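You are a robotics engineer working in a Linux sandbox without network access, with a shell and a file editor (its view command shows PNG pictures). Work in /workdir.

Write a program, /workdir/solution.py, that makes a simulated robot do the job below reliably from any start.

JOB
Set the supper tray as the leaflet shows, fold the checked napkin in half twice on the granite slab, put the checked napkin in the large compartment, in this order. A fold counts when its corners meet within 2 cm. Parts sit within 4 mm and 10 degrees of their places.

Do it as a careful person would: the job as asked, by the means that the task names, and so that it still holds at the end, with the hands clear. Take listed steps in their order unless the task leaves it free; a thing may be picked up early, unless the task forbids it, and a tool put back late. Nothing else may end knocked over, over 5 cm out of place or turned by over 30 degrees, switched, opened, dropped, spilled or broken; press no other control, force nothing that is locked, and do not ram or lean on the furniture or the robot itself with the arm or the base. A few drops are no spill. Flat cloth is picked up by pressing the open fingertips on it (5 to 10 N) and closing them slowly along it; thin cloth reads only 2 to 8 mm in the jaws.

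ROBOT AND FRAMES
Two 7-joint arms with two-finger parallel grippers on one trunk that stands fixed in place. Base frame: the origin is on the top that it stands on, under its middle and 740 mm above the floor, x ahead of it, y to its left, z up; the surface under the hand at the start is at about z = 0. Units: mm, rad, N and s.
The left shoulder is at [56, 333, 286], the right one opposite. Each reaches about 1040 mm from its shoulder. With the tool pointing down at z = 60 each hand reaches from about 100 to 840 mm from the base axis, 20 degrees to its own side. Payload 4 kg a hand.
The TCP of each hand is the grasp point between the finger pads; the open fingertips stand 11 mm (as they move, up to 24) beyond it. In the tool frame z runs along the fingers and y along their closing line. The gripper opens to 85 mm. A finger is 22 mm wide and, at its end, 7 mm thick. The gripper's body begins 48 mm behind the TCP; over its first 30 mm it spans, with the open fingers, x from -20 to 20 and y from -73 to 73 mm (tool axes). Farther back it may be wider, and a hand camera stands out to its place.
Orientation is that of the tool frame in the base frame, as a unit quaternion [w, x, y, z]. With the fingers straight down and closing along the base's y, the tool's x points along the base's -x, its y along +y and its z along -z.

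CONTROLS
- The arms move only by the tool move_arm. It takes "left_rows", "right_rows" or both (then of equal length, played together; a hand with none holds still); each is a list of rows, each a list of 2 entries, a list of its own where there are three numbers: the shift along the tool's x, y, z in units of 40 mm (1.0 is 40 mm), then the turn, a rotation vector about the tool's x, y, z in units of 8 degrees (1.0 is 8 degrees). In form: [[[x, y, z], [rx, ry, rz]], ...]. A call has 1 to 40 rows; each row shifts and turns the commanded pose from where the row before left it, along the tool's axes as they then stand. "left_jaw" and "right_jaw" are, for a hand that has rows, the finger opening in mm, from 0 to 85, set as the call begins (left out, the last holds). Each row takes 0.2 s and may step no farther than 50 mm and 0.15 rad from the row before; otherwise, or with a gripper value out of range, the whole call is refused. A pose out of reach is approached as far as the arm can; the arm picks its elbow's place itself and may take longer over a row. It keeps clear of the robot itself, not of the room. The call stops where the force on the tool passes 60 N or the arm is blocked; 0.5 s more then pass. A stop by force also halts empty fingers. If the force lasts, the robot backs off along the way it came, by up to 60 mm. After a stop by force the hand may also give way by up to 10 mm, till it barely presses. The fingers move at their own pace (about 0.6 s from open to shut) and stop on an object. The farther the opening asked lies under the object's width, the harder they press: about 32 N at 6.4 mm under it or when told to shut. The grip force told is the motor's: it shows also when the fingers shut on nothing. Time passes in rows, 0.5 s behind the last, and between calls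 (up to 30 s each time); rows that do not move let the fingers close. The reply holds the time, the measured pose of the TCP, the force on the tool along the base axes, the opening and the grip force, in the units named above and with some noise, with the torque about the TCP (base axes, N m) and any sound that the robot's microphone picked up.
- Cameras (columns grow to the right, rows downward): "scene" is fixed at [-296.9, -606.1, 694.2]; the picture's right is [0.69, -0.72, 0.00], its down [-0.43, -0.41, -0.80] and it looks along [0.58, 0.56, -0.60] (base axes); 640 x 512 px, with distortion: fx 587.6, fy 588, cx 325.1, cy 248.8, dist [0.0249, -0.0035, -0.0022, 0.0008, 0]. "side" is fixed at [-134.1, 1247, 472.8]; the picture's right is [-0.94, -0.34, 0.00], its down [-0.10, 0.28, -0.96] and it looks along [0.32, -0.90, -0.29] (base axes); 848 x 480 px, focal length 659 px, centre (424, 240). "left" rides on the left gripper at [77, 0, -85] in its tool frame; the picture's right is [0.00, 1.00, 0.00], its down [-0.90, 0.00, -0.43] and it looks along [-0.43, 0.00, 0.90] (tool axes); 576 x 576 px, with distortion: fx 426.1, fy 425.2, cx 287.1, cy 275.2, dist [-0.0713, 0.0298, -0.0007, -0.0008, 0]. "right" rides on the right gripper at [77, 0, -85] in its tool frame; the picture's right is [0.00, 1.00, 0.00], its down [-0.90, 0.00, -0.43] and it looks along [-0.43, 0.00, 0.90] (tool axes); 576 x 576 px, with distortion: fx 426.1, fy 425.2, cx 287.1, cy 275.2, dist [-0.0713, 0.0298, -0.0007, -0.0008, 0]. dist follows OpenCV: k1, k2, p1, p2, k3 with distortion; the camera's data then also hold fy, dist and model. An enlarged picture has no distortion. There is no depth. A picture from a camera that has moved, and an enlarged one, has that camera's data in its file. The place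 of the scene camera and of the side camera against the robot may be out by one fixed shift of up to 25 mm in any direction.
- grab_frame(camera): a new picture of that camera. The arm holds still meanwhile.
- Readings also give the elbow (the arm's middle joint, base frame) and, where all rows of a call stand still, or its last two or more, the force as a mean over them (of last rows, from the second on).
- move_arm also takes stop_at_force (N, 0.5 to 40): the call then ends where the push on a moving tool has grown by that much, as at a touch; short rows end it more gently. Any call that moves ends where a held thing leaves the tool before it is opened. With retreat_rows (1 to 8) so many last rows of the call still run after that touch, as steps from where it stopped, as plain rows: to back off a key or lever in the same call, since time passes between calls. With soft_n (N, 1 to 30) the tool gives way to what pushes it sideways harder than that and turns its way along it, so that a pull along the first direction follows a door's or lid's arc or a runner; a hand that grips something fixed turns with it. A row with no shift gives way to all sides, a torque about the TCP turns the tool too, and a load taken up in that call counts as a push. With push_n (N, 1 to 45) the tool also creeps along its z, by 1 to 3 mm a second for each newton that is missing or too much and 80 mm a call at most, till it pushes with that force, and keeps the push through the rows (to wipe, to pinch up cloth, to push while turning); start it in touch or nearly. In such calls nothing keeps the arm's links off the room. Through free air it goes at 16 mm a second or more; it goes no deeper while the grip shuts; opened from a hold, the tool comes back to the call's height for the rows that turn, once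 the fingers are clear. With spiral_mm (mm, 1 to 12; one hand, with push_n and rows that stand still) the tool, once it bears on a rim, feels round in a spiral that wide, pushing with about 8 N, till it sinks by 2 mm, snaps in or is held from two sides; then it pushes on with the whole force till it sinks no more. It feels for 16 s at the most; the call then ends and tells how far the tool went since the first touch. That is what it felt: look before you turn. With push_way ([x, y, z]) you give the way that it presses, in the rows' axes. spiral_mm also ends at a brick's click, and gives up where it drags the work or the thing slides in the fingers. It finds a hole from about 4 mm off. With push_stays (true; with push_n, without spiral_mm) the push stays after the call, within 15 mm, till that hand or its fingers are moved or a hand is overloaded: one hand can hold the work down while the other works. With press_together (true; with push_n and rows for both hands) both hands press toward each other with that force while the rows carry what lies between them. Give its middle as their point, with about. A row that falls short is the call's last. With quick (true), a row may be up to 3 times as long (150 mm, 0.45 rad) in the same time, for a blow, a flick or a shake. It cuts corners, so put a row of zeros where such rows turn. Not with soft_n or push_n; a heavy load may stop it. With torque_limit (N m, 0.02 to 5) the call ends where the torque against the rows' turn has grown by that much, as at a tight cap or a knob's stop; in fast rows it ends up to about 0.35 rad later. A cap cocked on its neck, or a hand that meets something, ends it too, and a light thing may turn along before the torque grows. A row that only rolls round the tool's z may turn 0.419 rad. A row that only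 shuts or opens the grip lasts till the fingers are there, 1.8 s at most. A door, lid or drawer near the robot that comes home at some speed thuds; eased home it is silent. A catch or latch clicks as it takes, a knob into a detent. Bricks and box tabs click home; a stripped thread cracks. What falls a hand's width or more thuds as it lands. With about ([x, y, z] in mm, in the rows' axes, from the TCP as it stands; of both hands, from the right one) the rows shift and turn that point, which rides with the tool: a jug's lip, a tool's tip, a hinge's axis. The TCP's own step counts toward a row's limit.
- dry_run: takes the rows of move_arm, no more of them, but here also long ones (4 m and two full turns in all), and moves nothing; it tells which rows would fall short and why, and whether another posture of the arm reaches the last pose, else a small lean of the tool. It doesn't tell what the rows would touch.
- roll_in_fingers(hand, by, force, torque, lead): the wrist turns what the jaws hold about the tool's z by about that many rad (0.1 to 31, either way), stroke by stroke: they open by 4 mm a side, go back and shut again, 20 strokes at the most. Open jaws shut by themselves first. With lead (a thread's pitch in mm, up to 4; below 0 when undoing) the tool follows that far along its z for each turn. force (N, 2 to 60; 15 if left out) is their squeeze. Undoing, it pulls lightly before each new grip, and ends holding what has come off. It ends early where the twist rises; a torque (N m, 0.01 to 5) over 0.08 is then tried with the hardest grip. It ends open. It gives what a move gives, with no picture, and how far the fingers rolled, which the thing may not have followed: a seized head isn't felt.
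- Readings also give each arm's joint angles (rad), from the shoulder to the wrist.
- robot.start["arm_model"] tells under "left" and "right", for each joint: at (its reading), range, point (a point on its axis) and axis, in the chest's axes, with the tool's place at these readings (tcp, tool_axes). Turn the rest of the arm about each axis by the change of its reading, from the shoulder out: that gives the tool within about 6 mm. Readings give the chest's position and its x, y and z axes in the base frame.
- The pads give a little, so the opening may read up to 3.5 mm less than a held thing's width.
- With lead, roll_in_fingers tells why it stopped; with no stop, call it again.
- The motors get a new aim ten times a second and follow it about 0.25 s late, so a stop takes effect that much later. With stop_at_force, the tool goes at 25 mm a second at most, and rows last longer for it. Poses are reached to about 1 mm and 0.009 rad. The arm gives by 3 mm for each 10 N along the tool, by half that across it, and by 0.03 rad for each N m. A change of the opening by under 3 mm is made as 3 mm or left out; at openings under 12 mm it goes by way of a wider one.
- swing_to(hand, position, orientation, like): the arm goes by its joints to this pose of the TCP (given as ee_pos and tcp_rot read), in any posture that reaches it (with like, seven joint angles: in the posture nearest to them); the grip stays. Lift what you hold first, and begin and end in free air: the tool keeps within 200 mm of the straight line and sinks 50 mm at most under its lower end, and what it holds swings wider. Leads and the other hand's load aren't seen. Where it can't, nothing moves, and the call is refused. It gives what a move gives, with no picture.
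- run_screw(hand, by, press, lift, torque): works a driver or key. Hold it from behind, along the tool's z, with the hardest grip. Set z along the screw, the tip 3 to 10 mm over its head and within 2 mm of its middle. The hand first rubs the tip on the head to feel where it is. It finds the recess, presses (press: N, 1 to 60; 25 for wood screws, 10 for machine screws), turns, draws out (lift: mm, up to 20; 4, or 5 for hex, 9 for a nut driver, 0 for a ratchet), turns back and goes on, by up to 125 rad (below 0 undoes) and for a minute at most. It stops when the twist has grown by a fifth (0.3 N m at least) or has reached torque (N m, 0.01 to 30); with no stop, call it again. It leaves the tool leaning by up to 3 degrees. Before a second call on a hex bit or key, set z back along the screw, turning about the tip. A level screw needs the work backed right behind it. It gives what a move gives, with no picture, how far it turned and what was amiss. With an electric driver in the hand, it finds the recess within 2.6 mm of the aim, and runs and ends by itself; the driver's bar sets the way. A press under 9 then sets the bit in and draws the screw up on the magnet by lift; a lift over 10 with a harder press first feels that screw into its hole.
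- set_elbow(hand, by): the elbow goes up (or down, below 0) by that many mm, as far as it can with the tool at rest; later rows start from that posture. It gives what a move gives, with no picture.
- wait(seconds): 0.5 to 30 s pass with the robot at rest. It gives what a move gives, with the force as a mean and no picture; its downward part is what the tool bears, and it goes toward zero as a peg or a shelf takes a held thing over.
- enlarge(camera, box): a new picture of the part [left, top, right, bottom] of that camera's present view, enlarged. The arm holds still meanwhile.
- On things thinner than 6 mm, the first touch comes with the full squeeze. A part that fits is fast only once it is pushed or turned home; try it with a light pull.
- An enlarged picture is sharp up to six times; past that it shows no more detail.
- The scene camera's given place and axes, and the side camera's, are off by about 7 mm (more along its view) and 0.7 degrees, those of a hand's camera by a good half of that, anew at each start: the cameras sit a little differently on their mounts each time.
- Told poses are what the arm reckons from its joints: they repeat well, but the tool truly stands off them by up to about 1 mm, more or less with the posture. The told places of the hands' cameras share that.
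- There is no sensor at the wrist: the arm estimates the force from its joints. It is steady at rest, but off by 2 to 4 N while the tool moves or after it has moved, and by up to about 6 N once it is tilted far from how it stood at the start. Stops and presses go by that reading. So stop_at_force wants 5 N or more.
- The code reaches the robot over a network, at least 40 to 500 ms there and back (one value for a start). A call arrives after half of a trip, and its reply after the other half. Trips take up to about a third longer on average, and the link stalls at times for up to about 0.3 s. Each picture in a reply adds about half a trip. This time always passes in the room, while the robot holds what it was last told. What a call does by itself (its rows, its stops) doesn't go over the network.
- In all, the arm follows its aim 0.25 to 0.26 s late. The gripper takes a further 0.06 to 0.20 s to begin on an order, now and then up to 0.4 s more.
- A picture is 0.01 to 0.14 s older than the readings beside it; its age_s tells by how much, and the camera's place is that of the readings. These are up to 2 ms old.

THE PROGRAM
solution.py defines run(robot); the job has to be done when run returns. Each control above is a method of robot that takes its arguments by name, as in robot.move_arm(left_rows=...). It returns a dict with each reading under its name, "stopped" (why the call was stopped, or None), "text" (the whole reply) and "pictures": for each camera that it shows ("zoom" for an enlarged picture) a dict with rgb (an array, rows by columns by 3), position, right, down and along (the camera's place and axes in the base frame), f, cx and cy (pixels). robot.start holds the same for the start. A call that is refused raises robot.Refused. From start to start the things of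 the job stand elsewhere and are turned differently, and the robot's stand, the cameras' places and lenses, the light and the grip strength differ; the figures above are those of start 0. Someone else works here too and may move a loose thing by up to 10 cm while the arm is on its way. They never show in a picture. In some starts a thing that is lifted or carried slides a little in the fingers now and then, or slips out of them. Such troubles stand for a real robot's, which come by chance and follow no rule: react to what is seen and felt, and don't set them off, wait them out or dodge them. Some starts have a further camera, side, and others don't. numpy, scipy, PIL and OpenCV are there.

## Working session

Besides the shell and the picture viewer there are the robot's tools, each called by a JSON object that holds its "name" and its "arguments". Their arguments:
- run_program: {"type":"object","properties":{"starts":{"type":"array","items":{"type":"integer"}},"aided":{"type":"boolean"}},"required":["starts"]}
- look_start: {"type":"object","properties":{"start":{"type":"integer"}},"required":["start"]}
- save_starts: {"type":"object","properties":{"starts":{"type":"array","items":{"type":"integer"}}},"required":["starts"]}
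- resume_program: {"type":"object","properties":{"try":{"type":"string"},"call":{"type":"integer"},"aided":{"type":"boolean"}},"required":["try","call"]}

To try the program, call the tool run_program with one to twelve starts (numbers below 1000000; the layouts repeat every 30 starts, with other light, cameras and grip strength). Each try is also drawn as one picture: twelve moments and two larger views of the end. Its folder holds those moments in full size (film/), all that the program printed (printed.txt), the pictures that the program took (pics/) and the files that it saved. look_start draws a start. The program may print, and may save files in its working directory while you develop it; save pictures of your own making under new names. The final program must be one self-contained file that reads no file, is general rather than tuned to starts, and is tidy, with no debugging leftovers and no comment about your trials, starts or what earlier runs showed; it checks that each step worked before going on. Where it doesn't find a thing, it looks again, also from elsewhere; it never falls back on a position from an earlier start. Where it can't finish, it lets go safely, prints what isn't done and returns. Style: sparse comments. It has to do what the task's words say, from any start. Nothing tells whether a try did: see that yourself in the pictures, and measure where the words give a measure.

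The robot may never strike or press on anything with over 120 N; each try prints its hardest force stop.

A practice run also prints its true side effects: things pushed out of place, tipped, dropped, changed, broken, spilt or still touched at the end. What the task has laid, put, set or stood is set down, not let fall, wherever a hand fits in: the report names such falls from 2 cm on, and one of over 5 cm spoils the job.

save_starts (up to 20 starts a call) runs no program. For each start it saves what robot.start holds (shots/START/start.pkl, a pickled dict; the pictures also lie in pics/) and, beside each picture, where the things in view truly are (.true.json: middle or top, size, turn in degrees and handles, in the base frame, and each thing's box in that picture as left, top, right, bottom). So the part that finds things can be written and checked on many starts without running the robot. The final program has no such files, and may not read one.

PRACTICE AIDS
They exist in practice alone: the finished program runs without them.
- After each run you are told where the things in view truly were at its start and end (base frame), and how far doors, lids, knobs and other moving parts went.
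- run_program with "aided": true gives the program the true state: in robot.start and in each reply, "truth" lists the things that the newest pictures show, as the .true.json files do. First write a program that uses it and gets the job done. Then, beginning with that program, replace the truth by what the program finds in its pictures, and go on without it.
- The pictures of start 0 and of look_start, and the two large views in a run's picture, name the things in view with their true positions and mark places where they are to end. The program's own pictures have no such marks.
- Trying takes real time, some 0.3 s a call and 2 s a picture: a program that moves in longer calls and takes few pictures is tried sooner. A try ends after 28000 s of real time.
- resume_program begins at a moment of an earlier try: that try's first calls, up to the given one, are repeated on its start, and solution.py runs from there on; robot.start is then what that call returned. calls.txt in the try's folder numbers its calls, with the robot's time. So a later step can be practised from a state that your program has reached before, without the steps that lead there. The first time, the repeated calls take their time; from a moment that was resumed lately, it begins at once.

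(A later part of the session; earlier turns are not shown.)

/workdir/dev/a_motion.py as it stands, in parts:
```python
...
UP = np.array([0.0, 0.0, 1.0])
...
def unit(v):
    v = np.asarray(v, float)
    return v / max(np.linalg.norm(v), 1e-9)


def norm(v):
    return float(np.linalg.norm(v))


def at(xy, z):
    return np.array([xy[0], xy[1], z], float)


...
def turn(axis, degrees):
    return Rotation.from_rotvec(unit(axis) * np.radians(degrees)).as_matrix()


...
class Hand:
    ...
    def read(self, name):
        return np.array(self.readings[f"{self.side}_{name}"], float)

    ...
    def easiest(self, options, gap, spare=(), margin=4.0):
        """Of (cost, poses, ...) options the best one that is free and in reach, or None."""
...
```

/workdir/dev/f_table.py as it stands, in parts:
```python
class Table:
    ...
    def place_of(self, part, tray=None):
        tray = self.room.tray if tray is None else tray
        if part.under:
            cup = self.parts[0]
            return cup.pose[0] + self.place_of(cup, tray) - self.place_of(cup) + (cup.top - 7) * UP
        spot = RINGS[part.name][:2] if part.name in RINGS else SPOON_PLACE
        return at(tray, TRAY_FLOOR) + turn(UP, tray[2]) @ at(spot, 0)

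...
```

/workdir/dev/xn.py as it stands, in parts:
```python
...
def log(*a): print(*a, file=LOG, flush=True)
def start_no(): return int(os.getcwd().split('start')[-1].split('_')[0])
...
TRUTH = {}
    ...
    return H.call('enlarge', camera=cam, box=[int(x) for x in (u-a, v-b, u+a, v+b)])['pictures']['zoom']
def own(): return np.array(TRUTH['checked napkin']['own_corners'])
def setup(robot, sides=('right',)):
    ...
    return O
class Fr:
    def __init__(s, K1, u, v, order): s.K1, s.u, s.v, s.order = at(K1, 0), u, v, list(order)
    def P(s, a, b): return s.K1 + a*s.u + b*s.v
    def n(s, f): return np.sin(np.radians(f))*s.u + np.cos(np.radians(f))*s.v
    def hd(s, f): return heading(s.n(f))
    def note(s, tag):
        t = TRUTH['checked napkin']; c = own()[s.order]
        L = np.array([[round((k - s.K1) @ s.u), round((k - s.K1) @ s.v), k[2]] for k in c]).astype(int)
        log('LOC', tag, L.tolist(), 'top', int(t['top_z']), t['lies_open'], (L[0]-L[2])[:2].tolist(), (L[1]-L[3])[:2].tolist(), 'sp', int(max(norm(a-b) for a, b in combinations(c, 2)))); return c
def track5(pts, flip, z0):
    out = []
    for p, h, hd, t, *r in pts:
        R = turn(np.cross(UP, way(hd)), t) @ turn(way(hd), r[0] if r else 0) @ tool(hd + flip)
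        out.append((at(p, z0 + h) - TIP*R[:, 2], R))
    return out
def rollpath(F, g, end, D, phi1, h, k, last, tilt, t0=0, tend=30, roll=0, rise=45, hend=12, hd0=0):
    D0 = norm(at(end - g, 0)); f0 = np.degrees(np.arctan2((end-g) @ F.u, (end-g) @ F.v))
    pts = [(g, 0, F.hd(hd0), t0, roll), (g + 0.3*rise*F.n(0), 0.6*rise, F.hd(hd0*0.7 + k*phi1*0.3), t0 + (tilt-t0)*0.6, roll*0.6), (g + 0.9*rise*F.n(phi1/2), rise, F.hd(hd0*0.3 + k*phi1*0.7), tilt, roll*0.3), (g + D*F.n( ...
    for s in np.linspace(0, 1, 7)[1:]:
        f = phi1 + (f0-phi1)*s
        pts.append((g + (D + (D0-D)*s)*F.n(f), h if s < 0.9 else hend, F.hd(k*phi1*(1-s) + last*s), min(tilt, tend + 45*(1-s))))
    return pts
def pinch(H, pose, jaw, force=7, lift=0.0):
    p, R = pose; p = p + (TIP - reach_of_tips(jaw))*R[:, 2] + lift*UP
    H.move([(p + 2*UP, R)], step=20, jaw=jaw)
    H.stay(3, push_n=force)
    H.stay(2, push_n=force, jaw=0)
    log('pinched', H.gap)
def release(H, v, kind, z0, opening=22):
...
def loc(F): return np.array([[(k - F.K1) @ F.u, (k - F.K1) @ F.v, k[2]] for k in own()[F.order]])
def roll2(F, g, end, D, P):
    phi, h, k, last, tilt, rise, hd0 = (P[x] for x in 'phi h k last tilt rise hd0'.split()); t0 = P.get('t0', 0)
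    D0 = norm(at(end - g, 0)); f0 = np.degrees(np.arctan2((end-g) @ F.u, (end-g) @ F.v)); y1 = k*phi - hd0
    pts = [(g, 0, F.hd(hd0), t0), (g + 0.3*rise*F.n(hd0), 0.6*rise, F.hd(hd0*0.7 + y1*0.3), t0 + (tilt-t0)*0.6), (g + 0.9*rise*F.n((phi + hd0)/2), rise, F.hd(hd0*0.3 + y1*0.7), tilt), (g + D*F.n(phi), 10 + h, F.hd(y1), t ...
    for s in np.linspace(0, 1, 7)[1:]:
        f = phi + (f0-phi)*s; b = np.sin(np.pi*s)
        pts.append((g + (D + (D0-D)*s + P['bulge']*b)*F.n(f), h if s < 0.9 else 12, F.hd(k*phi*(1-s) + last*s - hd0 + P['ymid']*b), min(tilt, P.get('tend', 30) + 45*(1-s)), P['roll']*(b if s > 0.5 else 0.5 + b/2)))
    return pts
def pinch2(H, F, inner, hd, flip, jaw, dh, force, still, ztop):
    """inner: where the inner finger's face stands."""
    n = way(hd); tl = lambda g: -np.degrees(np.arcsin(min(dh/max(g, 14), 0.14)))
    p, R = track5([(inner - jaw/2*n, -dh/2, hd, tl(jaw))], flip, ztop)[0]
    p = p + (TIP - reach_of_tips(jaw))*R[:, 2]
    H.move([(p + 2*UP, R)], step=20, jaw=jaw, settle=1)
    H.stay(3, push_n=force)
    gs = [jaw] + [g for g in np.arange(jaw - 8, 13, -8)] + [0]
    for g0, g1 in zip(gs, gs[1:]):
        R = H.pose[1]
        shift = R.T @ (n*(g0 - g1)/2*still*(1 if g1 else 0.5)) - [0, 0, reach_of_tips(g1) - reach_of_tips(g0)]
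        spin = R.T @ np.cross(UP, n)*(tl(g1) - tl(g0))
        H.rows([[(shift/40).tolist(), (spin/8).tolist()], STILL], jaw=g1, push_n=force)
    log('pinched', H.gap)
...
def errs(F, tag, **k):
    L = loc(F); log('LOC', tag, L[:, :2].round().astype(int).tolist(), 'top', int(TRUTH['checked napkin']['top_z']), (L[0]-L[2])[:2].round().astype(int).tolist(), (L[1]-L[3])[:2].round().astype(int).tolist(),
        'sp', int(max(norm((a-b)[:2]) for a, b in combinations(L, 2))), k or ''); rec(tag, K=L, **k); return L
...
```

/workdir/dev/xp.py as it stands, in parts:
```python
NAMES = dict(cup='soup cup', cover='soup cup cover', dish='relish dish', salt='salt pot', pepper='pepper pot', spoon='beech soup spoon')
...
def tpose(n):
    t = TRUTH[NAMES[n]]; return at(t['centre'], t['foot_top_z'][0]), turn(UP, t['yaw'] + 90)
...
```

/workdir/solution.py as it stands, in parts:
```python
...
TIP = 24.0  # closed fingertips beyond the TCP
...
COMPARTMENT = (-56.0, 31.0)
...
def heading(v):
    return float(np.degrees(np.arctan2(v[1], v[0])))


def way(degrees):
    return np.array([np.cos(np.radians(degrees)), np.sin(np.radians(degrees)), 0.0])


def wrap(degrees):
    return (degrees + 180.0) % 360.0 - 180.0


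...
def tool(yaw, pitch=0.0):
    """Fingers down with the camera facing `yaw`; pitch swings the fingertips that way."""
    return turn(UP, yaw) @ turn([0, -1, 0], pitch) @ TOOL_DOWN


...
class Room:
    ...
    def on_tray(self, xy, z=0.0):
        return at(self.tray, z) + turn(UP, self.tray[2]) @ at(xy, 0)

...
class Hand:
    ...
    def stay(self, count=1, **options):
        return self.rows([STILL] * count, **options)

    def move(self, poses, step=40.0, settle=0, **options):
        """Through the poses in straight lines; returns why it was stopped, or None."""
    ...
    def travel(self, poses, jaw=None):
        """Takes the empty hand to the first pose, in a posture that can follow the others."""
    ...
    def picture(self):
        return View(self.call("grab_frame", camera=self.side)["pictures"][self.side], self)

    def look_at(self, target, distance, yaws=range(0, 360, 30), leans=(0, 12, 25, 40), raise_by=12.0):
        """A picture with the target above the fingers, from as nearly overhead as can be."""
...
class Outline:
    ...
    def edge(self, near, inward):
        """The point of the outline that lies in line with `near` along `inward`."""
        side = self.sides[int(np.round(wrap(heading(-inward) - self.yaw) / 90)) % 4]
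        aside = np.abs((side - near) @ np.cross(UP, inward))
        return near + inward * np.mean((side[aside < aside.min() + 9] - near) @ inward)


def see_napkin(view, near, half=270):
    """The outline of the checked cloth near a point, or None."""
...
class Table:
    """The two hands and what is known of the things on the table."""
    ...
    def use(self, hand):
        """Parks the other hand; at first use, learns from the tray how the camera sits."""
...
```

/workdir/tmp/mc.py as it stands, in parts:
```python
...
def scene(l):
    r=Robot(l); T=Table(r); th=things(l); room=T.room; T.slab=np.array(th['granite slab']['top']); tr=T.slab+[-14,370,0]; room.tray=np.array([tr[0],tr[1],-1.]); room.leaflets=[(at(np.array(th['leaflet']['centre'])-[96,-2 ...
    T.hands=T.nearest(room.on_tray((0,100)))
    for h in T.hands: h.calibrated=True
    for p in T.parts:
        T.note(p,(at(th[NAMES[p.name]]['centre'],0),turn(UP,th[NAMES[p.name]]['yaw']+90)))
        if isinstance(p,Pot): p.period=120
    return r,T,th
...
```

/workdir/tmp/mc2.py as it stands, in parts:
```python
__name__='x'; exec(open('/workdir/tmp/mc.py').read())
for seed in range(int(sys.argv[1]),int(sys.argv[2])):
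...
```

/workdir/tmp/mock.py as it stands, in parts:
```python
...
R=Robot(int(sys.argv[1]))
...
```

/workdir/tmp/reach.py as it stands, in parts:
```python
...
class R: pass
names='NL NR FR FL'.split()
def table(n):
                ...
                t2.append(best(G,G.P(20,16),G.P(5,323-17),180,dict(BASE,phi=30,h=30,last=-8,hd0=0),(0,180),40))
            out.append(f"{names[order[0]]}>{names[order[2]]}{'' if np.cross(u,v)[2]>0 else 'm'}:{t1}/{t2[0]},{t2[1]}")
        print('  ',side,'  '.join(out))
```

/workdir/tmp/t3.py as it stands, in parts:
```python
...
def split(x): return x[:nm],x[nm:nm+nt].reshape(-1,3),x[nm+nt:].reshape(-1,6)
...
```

```bash
cd /workdir; sed -n 1,54p dev/x11.py | cut -c1-220; for r in 014 015; do grep -h -E "variant|^LOC" runs/${r}_*/log.txt | cut -c1-170 | head -14; echo; done; ls runs | grep -E "^01[3-5]" | tr '\n' ' '
```

```text
def lay(e, d, ell, tilt, drag=30, h_end=10):
    hd = heading(d); s = e - (ell + drag)*d
    return [(s, ell + 25, hd, 0), (s + 15*d, ell + 3, hd, tilt*0.3), (s + (25 + ell*0.35)*d, ell*0.68, hd, tilt*0.7), (e - ell*0.3*d, ell*0.33, hd, tilt), (e, h_end, hd, tilt)]
def crease_lift(H, M, d, jaw, force, tilt=40):
    ell = 161 - jaw/2; hd = heading(d); e = M + 0*d
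    pts = [(M, 0, hd, 0), (M, 60, hd, 0), (M, ell + 30, hd, 0)] + lay(e, d, ell, tilt)
    fl = (90, -90)[best(H, [(0, track(pts, f, 10.5)) for f in (90, -90)])]
    W = track(pts, fl, 10.5)
    goto(H, W, jaw=jaw, safe=130)
    for k in range(3):
        pinch(H, M, W[0][1], jaw, force, 10.5)
        if H.gap > 2.6: break
        H.stay(1, jaw=jaw); H.move([(H.pose[0] + 30*UP, W[0][1])]); pic(H)
    else: return None
    H.move(W[1:3], step=25); spread(H, 'hang'); zoom_at(H, 'scene', H.pose[0] - 80*UP, 380)
    H.move(W[3:4], step=25); H.stay(2)
    H.move(W[4:], step=25); spread(H, 'laid')
    release(H, 30)
    return e + jaw/2*d
def scoop(H, c, d, goal, d2, jaw, deep, tilt):
    """c: the crease's outer face; d points out of the napkin"""
    hd = heading(d); t = np.radians(tilt); low = 7*np.sin(t) + 0.5
    tip = c - deep*d                       # lower finger's inner edge
    g = tip - jaw/2*np.cos(t)*d; hg = low + jaw/2*np.sin(t)
    ext = TIP - reach_of_tips(jaw); g = g - ext*np.sin(t)*d; hg -= ext*np.cos(t)
    ell = 150; e = at(goal, 0) + 62*d2
    pts = [(g + 35*d, hg + 40, hd, tilt), (g + 35*d, hg, hd, tilt), (g, hg, hd, tilt), (g - 10*d, hg + 35, hd, tilt*0.7), (g - 50*d, 110, hd, tilt*0.3), (g - 90*d, ell + 35, hd, 0)] + lay(e, d2, ell, 25, 0, 12)
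    fl = (90, -90)[best(H, [(0, track(pts, f, 8)) for f in (90, -90)])]
    W = track(pts, fl, 8)
    goto(H, W, jaw=jaw, safe=130)
    H.move(W[:2], step=20); H.move(W[2:3], step=8); pic(H)
    H.stay(2, jaw=0); log('pinched', H.gap); spread(H, 'gripped')
    H.move(W[3:6], step=25); spread(H, 'hang'); zoom_at(H, 'scene', H.pose[0] - 80*UP, 380)
    H.move(W[6:7], step=25); H.stay(3)
    H.move(W[7:], step=20)
    release(H, 30)
def run(robot):
    H = Hand(robot, dict(robot.start), 'right'); s = start_no(); i = (s//30) % 12
    NL, NR, FR, FL = C = np.array([[209, -634, 9], [202, -958, 9], [525, -972, 9], [532, -648, 9.]]); mid = C.mean(0)
    last = (-15, -25, -33)[i % 3]; a = (75, 85)[(i // 3) % 2]; inset = (18, 16)[i // 6]
    jaw2, force = [(44, 7), (60, 7), (44, 10), (76, 8)][i % 4]
    jaw3, deep, tilt3 = [(40, 8, 42), (50, 14, 42), (40, 14, 30)][(i // 2) % 3]
    log('variant', last, a, inset, '|', jaw2, force, '|', jaw3, deep, tilt3)
    F = Frame(H, NR, FR, np.cross(UP, unit(FR-NR)), [1, 2, 0, 3])
    if not fold(H, F, 323, a, 36, inset, 24, 20, 2, last, 2, 4, target=lambda: own(H)[0]): return
    overview(H, mid, 'one'); K1, K2, K3, K4 = F.note('one')
    if max(norm(K1-K3), norm(K2-K4)) > 45: return
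    d = -unit(at(K3 + K1 - K4 - K2, 0)); v = np.cross(UP, d)
    M = at((K1 + K2 + K3 + K4)/4, 0) - 78*v
    if crease_lift(H, M, d, jaw2, force) is None: return
    overview(H, mid + [0, 80, 0], 'two'); F.note('two'); spread(H, 'two')
    c = at(own(H).mean(0), 0) - 78*v + 158*d; comp = np.array([311, -404, 6.])
    scoop(H, c, d, comp, way(-1), jaw3, deep, tilt3)
    overview(H, comp + [60, 0, 0], 'end'); spread(H, 'end')
variant -15 75 18 | 44 7 | 40 8 42
LOC mid [[91, 219, 46], [329, 26, 24], [-19, 300, 9], [305, 312, 9]] 47.0 0.73 K1-K3 [110 -81] K2-K4 [  24 -286]
LOC held [[-2, 231, 28], [295, 325, 9], [-20, 301, 9], [304, 313, 9]] 33.0 0.53 K1-K3 [ 18 -70] K2-K4 [-9 12]
LOC one [[-17, 296, 10], [295, 325, 9], [-20, 301, 9], [304, 313, 9]] 26.0 0.54 K1-K3 [ 3 -5] K2-K4 [-9 12]
variant -25 75 18 | 60 7 | 40 8 42
LOC mid [[80, 204, 47], [328, 23, 24], [-19, 299, 9], [304, 311, 9]] 48.0 0.74 K1-K3 [ 99 -95] K2-K4 [  24 -288]
LOC held [[-4, 233, 11], [293, 330, 9], [-20, 300, 9], [304, 312, 9]] 33.0 0.53 K1-K3 [ 16 -67] K2-K4 [-11  18]
LOC one [[-19, 294, 11], [294, 330, 9], [-20, 300, 9], [304, 312, 9]] 25.0 0.54 K1-K3 [ 1 -6] K2-K4 [-10  18]
LOC hang spread 264 [[-111, -14, -11], [-13, 15, 14], [-29, 11, 8], [153, -11, -11]] top 189.0 open 0.24 centre [356.0, -730.0, 74.0]
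LOC laid spread 224 [[-65, 29, -3], [-30, 21, 5], [-16, 60, 0], [111, -109, -3]] top 48.0 open 0.31 centre [280.0, -732.0, 20.0]
LOC two [[7, 296, 15], [21, 335, 9], [-26, 302, 9], [156, 172, 9]] 47.0 0.32 K1-K3 [33 -6] K2-K4 [-135  163]
LOC two spread 224 [[-64, 29, -2], [-31, 21, 4], [-16, 60, -2], [112, -109, -2]] top 47.0 open 0.32 centre [279.0, -733.0, 18.0]
variant -33 75 18 | 44 10 | 50 14 42
LOC mid [[85, 212, 51], [330, 27, 22], [-19, 300, 9], [305, 311, 9]] 51.0 0.73 K1-K3 [104 -88] K2-K4 [  25 -284]

variant ('edge', 0, 0, 58, 10)
LOC mid [[110, 211, 20], [324, 28, 16], [-20, 300, 9], [304, 308, 9]] 48.0 0.74 K1-K3 [130 -89] K2-K4 [  20 -280]
LOC held [[23, 255, 9], [287, 319, 9], [-20, 303, 9], [303, 308, 9]] 41.0 0.52 K1-K3 [ 43 -48] K2-K4 [-16  11]
LOC one [[20, 254, 9], [287, 319, 9], [-20, 303, 9], [303, 308, 9]] 40.0 0.53 K1-K3 [ 40 -49] K2-K4 [-16  11]
variant ('edge', 0, -4, 58, 10)
LOC mid [[78, 196, 40], [307, 13, 24], [-20, 297, 9], [305, 304, 9]] 43.0 0.73 K1-K3 [  98 -101] K2-K4 [   2 -291]
LOC held [[5, 224, 38], [291, 234, 10], [-25, 299, 9], [299, 307, 9]] 39.0 0.49 K1-K3 [ 30 -75] K2-K4 [ -8 -73]
LOC one [[8, 225, 42], [291, 234, 10], [-25, 299, 9], [299, 307, 9]] 42.0 0.49 K1-K3 [ 33 -74] K2-K4 [ -8 -73]
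variant ('edge', 0, -8, 45, 15)
LOC mid [[116, 218, 62], [315, 8, 35], [-17, 302, 9], [306, 309, 9]] 62.0 0.74 K1-K3 [133 -84] K2-K4 [   9 -301]
LOC held [[19, 260, 61], [290, 324, 9], [-19, 310, 9], [304, 310, 9]] 61.0 0.54 K1-K3 [ 38 -50] K2-K4 [-14  14]
LOC one [[1, 308, 14], [290, 323, 9], [-19, 310, 9], [305, 309, 9]] 29.0 0.54 K1-K3 [20 -2] K2-K4 [-15  14]
variant tilt 30
LOC grip [[1, 17, 13], [2, 4, 9], [-13, 309, 9], [0, 324, 9]] 29.0 0.53 K1-K3 [  14 -292] K2-K4 [   2 -320]

013_start1801 013_start1831 013_start1861 013_start1891 013_start1921 013_start1951 013_start1981 013_start2011 013_start2041 013_start2071 013_start2101 013_start2131 014_start2161 014_start2191 014_start2221 014_start2251 014_start2281 014_start2311 014_start2341 014_start2371 014_start2401 014_start2431 014_start2461 014_start2491 015_start2524 015_start2554 015_start2584 015_start2614 015_start2644 015_start2674 015_start2704 015_start2734 015_start2764 015_start2794 015_start2824 015_start2854 
```

```bash
cd /workdir; for d in runs/021_*; do echo $d; grep -h -E "^LOC (variant|one|two|shut|c-end|c-shut)" $d/log.txt | cut -c1-190; done | head -70; ls runs/021_start4*/pics | head -30
```

```text
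runs/021_start4683
LOC variant (0, -8, -15, 0) (16, 22, 1, 30, 0.9, 25, -8) (22, 1, 0)
LOC shut [[17, -12], [315, -11], [-16, 305], [307, 312]] top 24 [33, -317] [8, -323] sp 457 {'gap': 2.0, 't': 38}
LOC one [[-11, 300], [299, 324], [-17, 305], [306, 313]] top 26 [6, -5] [-7, 12] sp 323 
LOC shut [[160, -1], [145, 314], [154, 0], [151, 320]] top 26 [6, -1] [-6, -6] sp 321 {'gap': 2.0, 't': 22}
LOC two [[157, 344], [132, 330], [156, 327], [144, 327]] top 50 [2, 17] [-12, 3] sp 29 
LOC c-shut [[158, 344], [131, 332], [156, 327], [144, 329]] top 46 [3, 17] [-12, 3] sp 29 {'gap': 2.9}
LOC c-end [[-303, -7], [-311, 20], [-317, -5], [-310, 7]] top 45 [14, -2] [-1, 13] sp 27 {'off': [6.0, -9.0]}
runs/021_start4713
LOC variant (-5, 0, -15, 0) (16, 32, 1, 30, 0.9, 25, -8) (22, 1, 1)
LOC shut [[19, -13], [316, -13], [-17, 300], [305, 310]] top 23 [36, -313] [11, -324] sp 456 {'gap': 2.1, 't': 38}
LOC one [[-21, 304], [289, 341], [-19, 307], [304, 311]] top 25 [-2, -3] [-15, 29] sp 325 
LOC shut [[172, -2], [140, 311], [143, -13], [143, 311]] top 27 [29, 11] [-3, 1] sp 324 {'gap': 2.4, 't': 14}
LOC two [[146, 359], [119, 333], [112, 347], [126, 325]] top 43 [34, 12] [-6, 8] sp 39 
LOC c-shut [[146, 358], [119, 332], [111, 346], [126, 324]] top 42 [35, 12] [-7, 8] sp 39 {'gap': 0.0}
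LOC c-end [[146, 358], [119, 332], [111, 346], [126, 324]] top 42 [35, 12] [-7, 8] sp 39 {'off': [189.0, -462.0]}
runs/021_start4743
LOC variant (0, -8, -2, 0) (30, 22, 1, 30, 0.9, 25, -8) (34, 1, 0)
LOC shut [[25, -11], [316, -10], [-15, 305], [308, 314]] top 22 [41, -316] [8, -324] sp 456 {'gap': 2.0, 't': 38}
LOC one [[-8, 295], [300, 220], [-16, 306], [308, 314]] top 40 [8, -11] [-8, -93] sp 327 
runs/021_start4773
LOC variant (5, -10, -8, 0) (16, 22, 0, 30, 0.9, 25, -8) (34, 1, 1)
LOC shut [[10, 11], [314, -12], [-16, 304], [307, 312]] top 25 [26, -292] [7, -324] sp 456 {'gap': 2.0, 't': 38}
LOC one [[17, 225], [310, 269], [-28, 318], [295, 314]] top 30 [45, -93] [15, -45] sp 341 
runs/021_start4803
LOC variant (-5, -5, -8, 0) (16, 22, 1, 22, 0.85, 25, -8) (28, 0, 0)
LOC shut [[19, -12], [316, -12], [-15, 304], [307, 312]] top 23 [34, -316] [9, -324] sp 457 {'gap': 2.0, 't': 38}
LOC one [[-16, 297], [301, 286], [-17, 305], [306, 312]] top 46 [1, -8] [-5, -25] sp 323 
LOC shut [[130, -2], [132, 316], [151, -3], [140, 319]] top 35 [-21, 1] [-8, -3] sp 322 {'gap': 2.0, 't': 22}
LOC two [[175, 328], [125, 330], [169, 333], [134, 329]] top 46 [6, -5] [-9, 1] sp 50 
LOC c-shut [[178, 319], [125, 322], [172, 318], [134, 321]] top 35 [6, 1] [-9, 1] sp 53 {'gap': 3.6}
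LOC c-end [[-312, -24], [-309, 26], [-316, -19], [-307, 15]] top 27 [3, -5] [-1, 11] sp 50 {'off': [2.0, -14.0]}
runs/021_start4833
LOC variant (0, -8, -8, 10) (16, 22, 1, 36, 0.95, 25, -8) (28, 0, 1)
LOC shut [[19, -11], [316, -14], [-16, 302], [306, 310]] top 22 [35, -313] [10, -324] sp 458 {'gap': 2.0, 't': 38}
LOC one [[14, 218], [298, 322], [-17, 303], [305, 310]] top 30 [31, -85] [-7, 12] sp 322 
runs/021_start4863
LOC variant (0, -8, -15, 0) (16, 26, 1, 30, 0.9, 42, -8) (22, 'S', 0)
LOC shut [[18, -11], [317, -11], [-15, 305], [308, 313]] top 24 [33, -316] [9, -324] sp 458 {'gap': 2.0, 't': 38}
LOC one [[-10, 297], [299, 324], [-16, 306], [307, 313]] top 26 [6, -9] [-8, 12] sp 323 
LOC shut [[163, 0], [143, 312], [152, -5], [152, 317]] top 26 [11, 4] [-9, -5] sp 322 {'gap': 2.0, 't': 22}
LOC two [[160, 338], [126, 329], [156, 321], [147, 321]] top 45 [4, 17] [-21, 8] sp 34 
LOC c-shut [[162, 332], [125, 329], [157, 317], [146, 316]] top 49 [5, 15] [-21, 13] sp 37 {'gap': 5.3}
LOC c-end [[-302, 109], [-332, 131], [-316, 96], [-309, 104]] top 68 [14, 12] [-23, 27] sp 38 {'off': [41.0, 22.0]}
runs/021_start4893
LOC variant (-5, 0, -15, 0) (30, 32, 0, 30, 0.9, 42, -8) (22, 'S', 1)
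LOC shut [[19, -12], [316, -12], [-16, 303], [307, 312]] top 23 [35, -315] [9, -324] sp 457 {'gap': 2.0, 't': 38}
LOC one [[-19, 298], [291, 337], [-17, 304], [306, 313]] top 25 [-2, -5] [-15, 24] sp 325 
LOC shut [[154, -4], [141, 314], [141, -7], [146, 313]] top 25 [13, 3] [-5, 1] sp 321 {'gap': 4.4, 't': 22}
LOC two [[156, 305], [137, 320], [137, 297], [144, 317]] top 41 [19, 8] [-7, 3] sp 23 
LOC c-shut [[155, 305], [133, 321], [136, 298], [141, 315]] top 51 [19, 7] [-8, 6] sp 26 {'gap': 3.2}
LOC c-end [[-311, 11], [-327, 20], [-334, 0], [-332, -1]] top 45 [23, 10] [5, 21] sp 25 {'off': [9.0, 3.0]}
runs/021_start4923
LOC variant (0, -8, -2, 0) (16, 26, 1, 30, 0.9, 25, 0) (44, 1, 0)
LOC shut [[20, -11], [317, -11], [-15, 304], [308, 313]] top 23 [35, -315] [9, -324] sp 457 {'gap': 2.1, 't': 38}
LOC one [[-12, 292], [300, 222], [-16, 309], [308, 312]] top 40 [5, -17] [-8, -89] sp 327 
runs/021_start4953
LOC variant (5, -10, -8, 0) (16, 26, 1, 30, 0.9, 25, -20) (44, 1, 1)
LOC shut [[19, -12], [316, -12], [-15, 304], [307, 312]] top 23 [34, -316] [9, -324] sp 457 {'gap': 2.0, 't': 38}
LOC one [[-7, 295], [305, 312], [-16, 304], [307, 312]] top 25 [9, -9] [-2, 1] sp 323 
LOC shut [[159, -1], [151, 313], [159, -1], [160, 322]] top 24 [0, 0] [-9, -9] sp 323 {'gap': 0.0, 't': 22}
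runs/021_start4983
LOC variant (-5, -5, -8, 0) (45, 26, 1, 30, 0.9, 30, -8) (22, 1, 0)
LOC shut [[19, -10], [319, -10], [-16, 303], [307, 314]] top 22 [36, -313] [12, -324] sp 458 {'gap': 2.1, 't': 38}
LOC one [[-19, 289], [296, 247], [-16, 304], [307, 314]] top 43 [-2, -14] [-11, -67] sp 326 
runs/021_start5013
LOC variant (0, -8, -8, 10) (16, 26, 1, 12, 0.8, 35, 0) (22, 1, 1)
LOC shut [[14, 1], [313, -17], [-17, 300], [306, 307]] top 31 [31, -299] [7, -324] sp 457 {'gap': 2.0, 't': 38}
LOC one [[-12, 296], [298, 318], [-18, 302], [305, 307]] top 24 [6, -6] [-6, 11] sp 323 
LOC shut [[166, 0], [151, 312], [154, -4], [157, 319]] top 26 [12, 4] [-6, -7] sp 323 {'gap': 2.0, 't': 22}
runs/021_start4683/pics:
000_left.json
000_left.png
000_right.json
000_right.png
000_scene.json
000_scene.png
000_side.json
000_side.png
006_right.json
006_right.png
008_right.json
008_right.png
011_right.json
011_right.png
014_right.json
014_right.png
023_right.json
023_right.png
030_right.json
030_right.png
039_right.json
039_right.png
046_right.json
046_right.png
057_right.json
057_right.png
060_zoom.json
060_zoom.png
066_right.json
```

```bash
cd /workdir; cat tmp/mont.py; ls runs/021_start4683/pics/*.png | tail -9; python - <<'E'
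import cv2,numpy as np,glob
fs=sorted(glob.glob('/workdir/runs/021_start4683/pics/0*right.png'))[4:]
fs=fs[:1]+fs[1:7]
ims=[cv2.resize(cv2.imread(f),(480,480)) for f in fs[:6]]
cv2.imwrite('/workdir/tmp/m1.png',np.vstack([np.hstack(ims[:3]),np.hstack(ims[3:6])]))
E
```

```text
import sys,cv2,numpy as np
def mont(files,out,cols,scale=1.0,labels=None):
    ims=[cv2.imread(f) if isinstance(f,str) else f for f in files]
    ims=[cv2.resize(i,None,fx=scale,fy=scale,interpolation=cv2.INTER_AREA if scale<1 else cv2.INTER_CUBIC) for i in ims]
    h=max(i.shape[0] for i in ims);w=max(i.shape[1] for i in ims)
    rows=(len(ims)+cols-1)//cols
    M=np.zeros((rows*h,cols*w,3),np.uint8)
    for k,i in enumerate(ims):
        i=i.copy()
        if labels: cv2.putText(i,str(labels[k]),(4,18),0,0.6,(0,255,0),2)
        M[k//cols*h:k//cols*h+i.shape[0],k%cols*w:k%cols*w+i.shape[1]]=i
    cv2.imwrite(out,M)
if __name__=='__main__':
    out,cols,scale=sys.argv[1],int(sys.argv[2]),float(sys.argv[3])
    fs=sys.argv[4:]
    mont(fs,out,cols,scale,[f.split('/')[-1][:-4] for f in fs])
runs/021_start4683/pics/011_right.png
runs/021_start4683/pics/014_right.png
runs/021_start4683/pics/023_right.png
runs/021_start4683/pics/030_right.png
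runs/021_start4683/pics/039_right.png
runs/021_start4683/pics/046_right.png
runs/021_start4683/pics/057_right.png
runs/021_start4683/pics/060_zoom.png
runs/021_start4683/pics/066_right.png
```

View /workdir/tmp/m1.png

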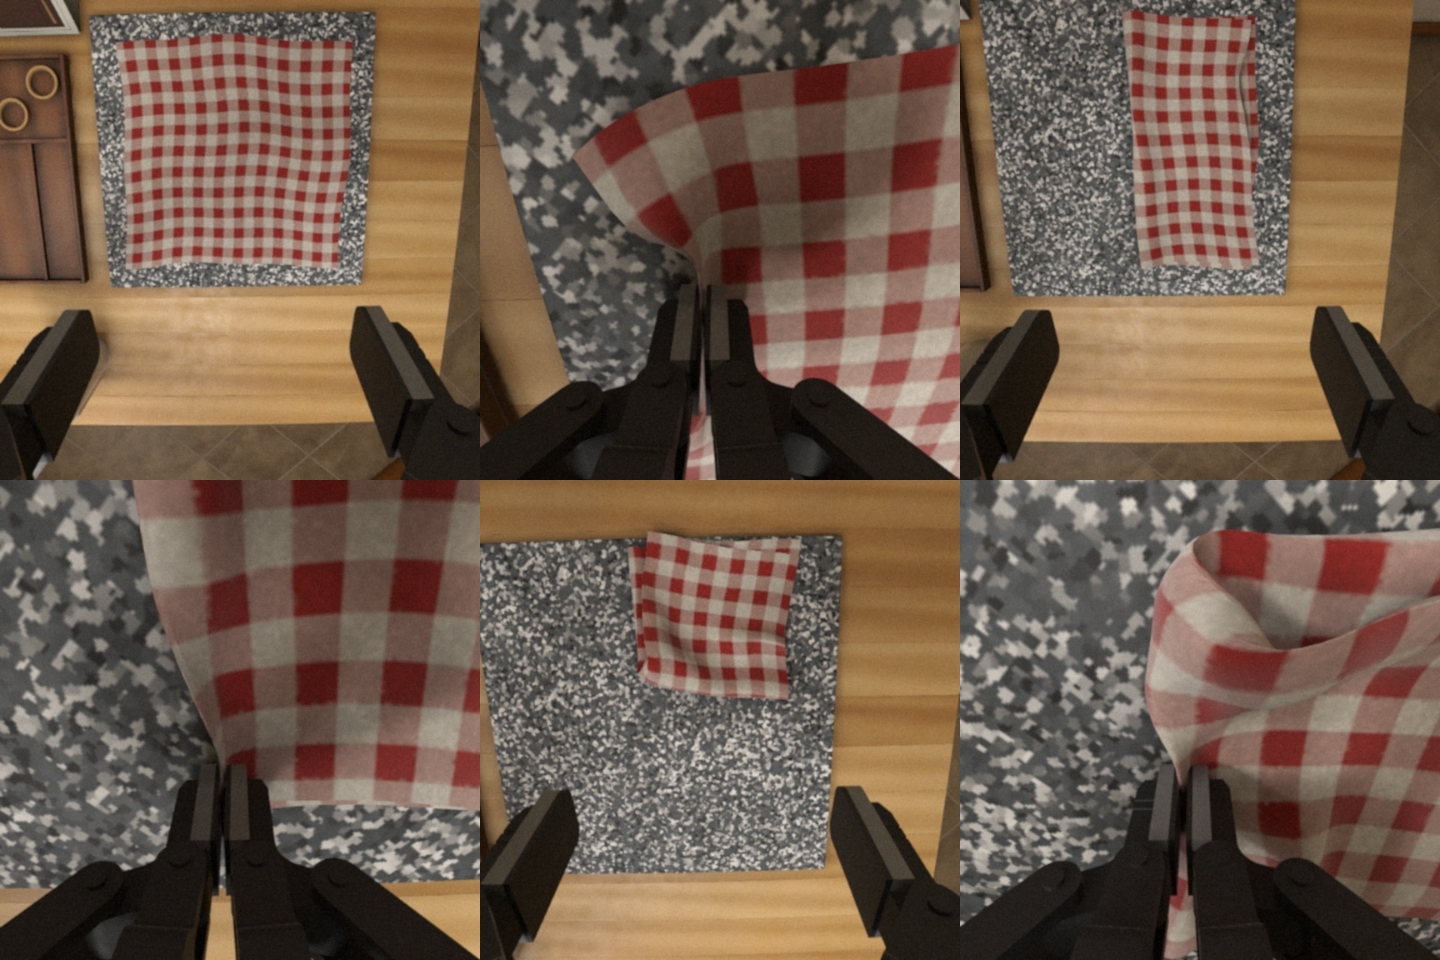

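```bash
cd /workdir; cat > tmp/reach2.py <<'E'
exec(open('/workdir/tmp/mc.py').read().split("if __name__")[0])
src=open('/workdir/dev/xn.py').read()
exec(src[src.index('class Fr'):src.index('def rollpath')]); exec(src[src.index('def roll2'):src.index('def pinch2')])
BASE = dict(phi=24, short=.96, rise=45, h=20, k=2, last=-15, tilt=38, bulge=0, ymid=0, roll=0, step=25,hd0=0)
pre = lambda W: [(W[0][0] + 50*UP, W[0][1])] + W
names='NL NR FR FL'.split()
def setscene(n):
    r,T,th=scene(n)
    for p in T.parts: T.note(p,(T.place_of(p),turn(UP,-1)))
    return r,T,th
def best(H,F,g,end,D,P,flips,jaw,tilts):
    for t in tilts:
        b=H.easiest([(0,pre(track5(roll2(F,g,end,D,dict(P,tilt=t[0],tend=t[1])),f,10))) for f in flips],jaw,spare=('table',))
        if b: return '%d.%d'%t
    return '-'
TT=((38,30),(30,30),(30,24),(22,22),(14,14),(6,6))
if __name__=='__main__':
  for n in map(int,sys.argv[1:]):
    r,T,th=setscene(n); C=np.array(th['checked napkin']['own_corners']); print('layout',n,T.slab)
    for order in ([1,2,0,3],[3,0,2,1],[1,0,2,3],[3,2,0,1]):
        K=C[order]; u=unit(at(K[1]-K[0],0)); v=at(K[2]-K[0],0); v=unit(v-(v@u)*u); F=Fr(K[0],u,v,order)
        out=[]
        for H in T.hands:
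            if norm(H.chain.base-T.slab)>900: continue
            t1=best(H,F,F.P(74,20),F.P(74-16+2,304-28),158,BASE,(90,-90),36,TT)
            cre=[best(H,G,G.P(16,16),G.P(5,323-17),180,dict(BASE,phi=30,h=30,last=-8),(0,180),40,TT[2:]) for G in (Fr(F.P(-12,143),v,u,order),Fr(F.P(311,150),v,-u,order))]
            edg=[best(H,G,G.P(50,18),G.P(50,323-24),230,dict(BASE,phi=10,h=25,last=0),(90,-90),40,TT) for G in (Fr(F.P(-12,304),-v,u,order),Fr(F.P(311,311),-v,-u,order))]
            out.append(f"{H.side}: {t1} crease {cre} edge {edg}".replace("'",""))
        print('  ',f"{names[order[0]]}>{names[order[2]]}",' | '.join(sorted(out)),flush=True)
E
time (python tmp/reach2.py 1 3 23 0 > tmp/r1.txt & python tmp/reach2.py 2 13 7 > tmp/r2.txt; wait); cat tmp/r1.txt tmp/r2.txt
```

```text
layout 1 [ 371. -806.    8.]
   NR>NL right: 38.30 crease [6.6, 30.24] edge [22.22, 38.30]
   FL>FR right: - crease [22.22, 6.6] edge [-, -]
   NR>FR right: - crease [30.24, 6.6] edge [-, -]
   FL>NL right: 38.30 crease [6.6, 30.24] edge [14.14, 38.30]
layout 3 [ 371. -593.    8.]
   NR>NL right: - crease [30.24, 6.6] edge [-, -]
   FL>FR right: 38.30 crease [14.14, 22.22] edge [30.30, 22.22]
   NR>FR right: 30.30 crease [30.24, 30.24] edge [38.30, 38.30]
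   FL>NL right: - crease [30.24, 6.6] edge [38.30, -]
layout 23 [ 371. -523.    8.]
   NR>NL right: - crease [30.24, -] edge [-, -]
   FL>FR right: 38.30 crease [-, 22.22] edge [14.14, 22.22]
   NR>FR right: 30.30 crease [30.24, 30.24] edge [38.30, 38.30]
   FL>NL right: - crease [30.24, -] edge [-, 38.30]
layout 0 [ 371. -240.    8.]
   NR>NL left: - crease [-, -] edge [14.14, 22.22] | right: - crease [-, -] edge [30.24, -]
   FL>FR left: - crease [-, -] edge [-, -] | right: 14.14 crease [-, -] edge [-, -]
   NR>FR left: - crease [-, -] edge [-, -] | right: - crease [30.24, 30.24] edge [38.30, 38.30]
   FL>NL left: 22.22 crease [-, -] edge [-, -] | right: 6.6 crease [-, -] edge [38.30, -]
layout 2 [ 371. -169.    8.]
   NR>NL left: 38.30 crease [6.6, 30.24] edge [22.22, 22.22] | right: - crease [-, -] edge [30.24, 14.14]
   FL>FR left: - crease [14.14, 6.6] edge [-, -] | right: 22.22 crease [-, -] edge [-, -]
   NR>FR left: - crease [30.24, -] edge [-, -] | right: - crease [30.24, 30.24] edge [38.30, 38.30]
   FL>NL left: 30.30 crease [-, 30.24] edge [6.6, 38.30] | right: 14.14 crease [6.6, 30.24] edge [38.30, -]
layout 13 [ 406. -205.    8.]
   NR>NL left: 38.30 crease [-, 30.24] edge [14.14, 38.30] | right: 38.30 crease [-, -] edge [30.24, 14.14]
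   FL>FR left: - crease [-, -] edge [-, -] | right: 22.22 crease [-, 22.22] edge [-, -]
   NR>FR left: - crease [-, -] edge [-, -] | right: - crease [30.24, 30.24] edge [38.30, 38.30]
   FL>NL left: 38.30 crease [-, -] edge [-, 38.30] | right: 14.14 crease [6.6, 30.24] edge [38.30, 38.30]
layout 7 [ 406. -134.    8.]
   NR>NL left: 38.30 crease [6.6, 30.24] edge [22.22, 30.30] | right: 38.30 crease [30.24, 6.6] edge [30.24, 22.22]
   FL>FR left: - crease [22.22, 6.6] edge [-, -] | right: 30.30 crease [6.6, 22.22] edge [-, -]
   NR>FR left: - crease [30.24, -] edge [-, -] | right: - crease [30.24, 30.24] edge [38.30, 38.30]
   FL>NL left: 38.30 crease [-, 30.24] edge [14.14, 38.30] | right: 22.22 crease [14.14, 30.24] edge [38.30, 38.30]
real	0m17.188s
user	0m31.436s
sys	0m0.184s
```

```bash
cd /workdir; cat > dev/y0.py <<'E'
BASE = dict(phi=24, short=.96, rise=45, h=20, k=2, last=-15, tilt=38, bulge=0, ymid=0, roll=0, step=25, hd0=0)
pre = lambda W: [(W[0][0] + 50*UP, W[0][1])] + W
TT = ((38, 30), (30, 30), (30, 24), (22, 22), (14, 14), (6, 6))
SP = ('table', 'clutter')
def setup2(robot):
    for x in robot.start['truth']: TRUTH[x['name']] = x
    T = Table(robot); T.slab = np.array(TRUTH['granite slab']['top']); tray = T.slab + [-14, 370, 0]; room = T.room
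    room.tray = np.array([tray[0], tray[1], -1.0]); room.leaflets = [(at(tray + [193, 46, 0], 0), -1.0), (at(tray + [193, 820, 0], 0), -1.0)]
    for p in T.parts:
        if NAMES[p.name] in TRUTH: T.note(p, tpose(p.name))
    return T
def see(T, H, near, dist, tag, z, truth_at=None):
    T.use(H); TAG[0] = tag
    V = H.look_at(at(near, z), dist, T.room.tray[2] + np.arange(0, 360, 90)); O = see_napkin(V, at(near, z)); O.view = V
    return O
def shot(H, tag): TAG[0] = tag; return H.picture()
def roll(H, F, g, held, P, target, z, flips, jaw, grip, tilts=TT):
    m, aa = (held - F.K1) @ F.v, (held - F.K1) @ F.u
    def plan(t, fl):
        phi = np.radians(P['phi']); D = 2*((161.5 - m)*np.cos(phi) - aa*np.sin(phi))*P['short']
        return track5(roll2(F, g, target + aa*F.u + (10 - m)*F.v, D, dict(P, tilt=t[0], tend=t[1])), fl, z)
    b = H.easiest([(0.03*(70 - sum(t)), pre(plan(t, f)), f, t) for t in tilts for f in flips], jaw, spare=SP)
    if b is None: log('LOC unreachable'); return False
    _, W, fl, t = b; H.travel(W, jaw=jaw); grip(W[1], fl); shot(H, 'shut'); errs(F, 'shut', gap=H.gap, t=t)
    if H.gap < 1.2: H.stay(1, jaw=jaw); H.move(W[:1]); return False
    if H.move(W[2:], step=P['step']): log('LOC slipped')
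    errs(F, 'held'); shot(H, 'held'); release(H, F.v, 0, z); return True
def corner_near(O, p): return at(O.corners[np.argmin(np.linalg.norm(O.corners - p, axis=1))], 0)
def fold1(T, H, order, du, dv, a=74, jaw=36, over=0, **P):
    O = see(T, H, T.slab, 520, 'flat', 9.5); C = own()[order]; K = [corner_near(O, c) for c in C]
    u = unit(K[1] - K[0] + K[3] - K[2]); v = unit(np.cross(UP, u)*np.sign(np.cross(u, K[2] - K[0])[2])); F = Fr(K[0], u, v, order)
    log('LOC vis', [[round((k - c) @ u), round((k - c) @ v)] for k, c in zip(K, C)], 'K3', [round((K[2] - K[0]) @ u), round((K[2] - K[0]) @ v)])
    inner = at(O.edge(F.P(a, 0), v), 0) + (jaw + over)*v
    ok = roll(H, F, inner - jaw/2*v, inner + 2*v, dict(BASE, **P), K[2] + (du - 9)*u + (dv - 19)*v, 9.5, (90, -90), jaw, lambda pose, fl: pinch(H, pose, jaw))
    O = see(T, H, F.P(150, 220), 470, 'one', 12); L = errs(F, 'one')
    return F, O, ok and max(norm(L[0] - L[2]), norm(L[1] - L[3])) < 35
def side_of(O, out): return O.sides[int(np.round(wrap(heading(out) - O.yaw) / 90)) % 4]
def strip_frame(F, O, end=1):
    """crease ends M (moving), N (static)"""
    pts = side_of(O, -F.v); k, c = np.polyfit((pts - F.K1) @ F.u, (pts - F.K1) @ F.v, 1)
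    v2 = unit(F.u + k*F.v)*(1 - 2*end); u2 = unit(F.v - k*F.u); mid = F.P(150, c + 150*k)
    ends = [mid + v2*((O.edge(mid + 25*u2, s*v2) - mid) @ v2) for s in (1, -1)]
    return at(ends[0], 0), at(ends[1], 0), u2, v2
def sym(H, F, inner, hd, flip, jaw, force, z):
    pinch(H, track5([(inner - jaw/2*way(hd), 0, hd, 0)], flip, z)[0], jaw, force)
def fold2c(T, H, F, O, a, depth, c, kind, du, dv, force=7, end=1, **P):
    M, N, u2, v2 = strip_frame(F, O, end); order = [F.order[j] for j in ((1, 0, 3, 2) if end else (0, 1, 2, 3))]; G = Fr(M, u2, v2, order)
    errs(G, 'strip', N=round((N - M) @ v2)); jaw = depth + c
    inner = at(O.edge(M + a*v2, u2), 0) + depth*u2; still = kind == 1
    def grip(pose, fl):
        if kind == 'S': sym(H, G, inner, heading(u2), G.hd(0) + fl - heading(u2), jaw, force, 11)
        else: pinch2(H, G, inner, heading(u2), G.hd(0) + fl - heading(u2), jaw, 0, force, kind, 11)
    g = inner - jaw/2*u2*(1 - 0.85*still)
    return G, roll(H, G, g, g + 11*v2, dict(BASE, **{**dict(phi=30, short=.9, h=30, last=-8), **P}), N + du*u2 + dv*v2, 12, (0, 180), jaw, grip, TT[2:])
def fold2e(T, H, F, O, a, jaw, over, dh, still, du, dv, force=7, end=1, **P):
    M, N, u2, v2 = strip_frame(F, O, end); order = [F.order[j] for j in ((1, 0, 3, 2) if end else (0, 1, 2, 3))]; G = Fr(M + 158*u2, -u2, v2, order)
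    errs(G, 'strip', N=round((N - M) @ v2)); inner = at(O.edge(G.P(a, 0), v2), 0) + (jaw + over)*v2
    def grip(pose, fl):
        if still == 'S': sym(H, G, inner, heading(v2), fl, jaw, force, 12)
        else: pinch2(H, G, inner, heading(v2), fl, jaw, dh, force, still, 12)
    drag = 0 if still == 1 else jaw/2
    return G, roll(H, G, inner - (jaw/2 if drag else 3)*v2, inner + 2*v2, dict(BASE, **{**dict(phi=10, short=.96, h=25, last=0), **P}), N + 158*u2 - du*u2 + (dv - drag)*v2, 12, (90, -90), jaw, grip)
def stow(T, H, G, O, depth, c, kind, force=7):
    n = -G.v; n2 = way(T.room.tray[2] + 90); box = T.room.on_tray(COMPARTMENT); edge = at(O.edge(O.centre, G.v), 0); L = 160 - depth
    inner = edge - depth*n; jaw = depth + c; g = inner + jaw/2*n*(1 - 0.85*(kind == 1)); g2 = box + (88 - depth)*n2; options = []; spin = wrap(heading(n2) - heading(n))
    Z = lambda p, h, t, f, s=0: (lambda R: (at(p, h) - TIP*R[:, 2], R))(turn(np.cross(UP, n2), t) @ tool(heading(n) + f + s*spin))
    for f, t in product((90, -90), (30, 20, 10, 0)):
        W = [Z(g, 70, 0, f), Z(g, 11, 0, f), Z(g, 50, 0, f), Z(g - 30*n, 120, 0, f), Z(g - 70*n, L + 50, 0, f), Z(g2 - (L + 90)*n2, L + 50, t*0.3, f, 1), Z(g2 - (L + 40)*n2, L + 10, t*0.5, f, 1), Z(g2 - 70*n2, 60, t, f, 1), Z(g2 - 25*n2, 32, t*0.7, f, 1), Z(g2, 12, 0, f, 1)]
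        options.append((0.02*(45 - t), W, f, t))
    b = H.easiest(options, jaw, spare=SP + ('tray',))
    if b is None: log('LOC unreachable stow'); return False
    W = b[1]; H.travel(W, jaw=jaw)
    if kind == 'S': sym(H, G, inner, heading(-n), 180 + b[2], jaw, force, 13)
    else: pinch2(H, G, inner, heading(-n), 180 + b[2], jaw, 0, force, kind, 13)
    shot(H, 'c-shut'); errs(G, 'c-shut', gap=H.gap, t=b[3])
    if H.gap < 1.2: H.stay(1, jaw=jaw); H.move(W[:1]); return False
    if H.move(W[2:], step=25): log('LOC slipped')
    H.stay(1, jaw=30); p, R = H.pose; H.move([(p + 70*UP, R)], step=20)
    TAG[0] = 'end'; H.look_at(at(box, 10), 330); errs(G, 'c-end', off=(at(TRUTH['checked napkin']['centre'], 0) - box)[:2].round().tolist()); return True
def config(T):
    y = T.slab[1]; L, R = T.hands
    return (R, [1, 2, 0, 3]) if y < -700 else (R, [3, 0, 2, 1]) if y < -400 else (R, [1, 2, 0, 3]) if y < -220 else (L, [1, 2, 0, 3])
E
cat > dev/y1.py <<'E'
V2 = [('c', 16, 32, 8, 'S'), ('c', 16, 40, 8, 'S'), ('c', 30, 32, 8, 0), ('c', 16, 26, 8, 'S'), ('c', 16, 32, -2, 'S'), ('c', 16, 48, 8, 0),
      ('e', 30, 42, 4, 2, 0), ('e', 80, 42, 3, 2, 0), ('e', 30, 42, 4, 3, 1), ('e', 80, 70, 8, 0, 'S'), ('e', 125, 44, 2, 0, 'S'), ('e', 45, 58, 3, 2.5, 0)]
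V3 = [(32, 10, 'S'), (40, 10, 'S'), (26, 10, 'S')]
def run(robot):
    T = setup2(robot); H, order = config(T); i = (start_no()//30) % 12; v2, v3 = V2[i], V3[i % 3]; du = (0, 3)[i % 2]*(i < 6); log('LOC variant', du, v2, v3)
    F, O, ok = fold1(T, H, order, du, -8)
    if not ok: return
    for _ in range(2):
        G, ok = fold2c(T, H, F, O, *v2[1:], -12, -5) if v2[0] == 'c' else fold2e(T, H, F, O, *v2[1:], 0, 0)
        if ok: break
        O = see(T, H, F.P(150, 220), 470, 'one', 12)
    else: return
    for _ in range(2):
        O = see(T, H, G.P(80, 235), 380, 'two', 16); L = errs(G, 'two')
        if max(norm(a - b) for a, b in combinations(L, 2)) > 130 or stow(T, H, G, O, *v3): break
E
cat > tmp/build3.sh <<'E'
#!/bin/bash
cd /workdir; cat dev/[a-g]_*.py dev/xn.py dev/xp.py dev/y0.py dev/$1.py > solution.py
E
cat > tmp/res.sh <<'E'
#!/bin/bash
cd /workdir; for d in runs/$1_*; do echo "${d##*start} $(grep -h '^LOC variant' $d/log.txt | cut -c13-)"; grep -h -E "^LOC (${2:-one|two|shut|c-end|c-shut|strip|unreach|slipped|trouble})" $d/log.txt | cut -c5-200 | sed "s/, /,/g;s/'//g;s/^/   /"; grep -h -A12 Traceback $d/printed.txt; done
E
bash tmp/build3.sh y1; sed -n 1,200p tmp/mk2.sh | head -20; python -c "print([5520+360*0+30*i+1 for i in range(12)], (5520//30)%12)"
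```

```text
#!/bin/bash
cd /workdir; for s in "$@"; do echo -n "$s "; UP=1 python3 tmp/mock.py $s 2>&1 | tail -3 | tr '\n' ' '; grep -E "^LOC (shut|unre|sec|kept|c-end|c-shut)" tmp/mk_start$s/log.txt | sed -E "s/\[\[.*\]\] top.* sp [0-9]+//; s/LOC //; s/\{'gap': [0-9.]+//; s/'off.*//" | tr '\n' ';'; echo; done
[5521, 5551, 5581, 5611, 5641, 5671, 5701, 5731, 5761, 5791, 5821, 5851] 4
```

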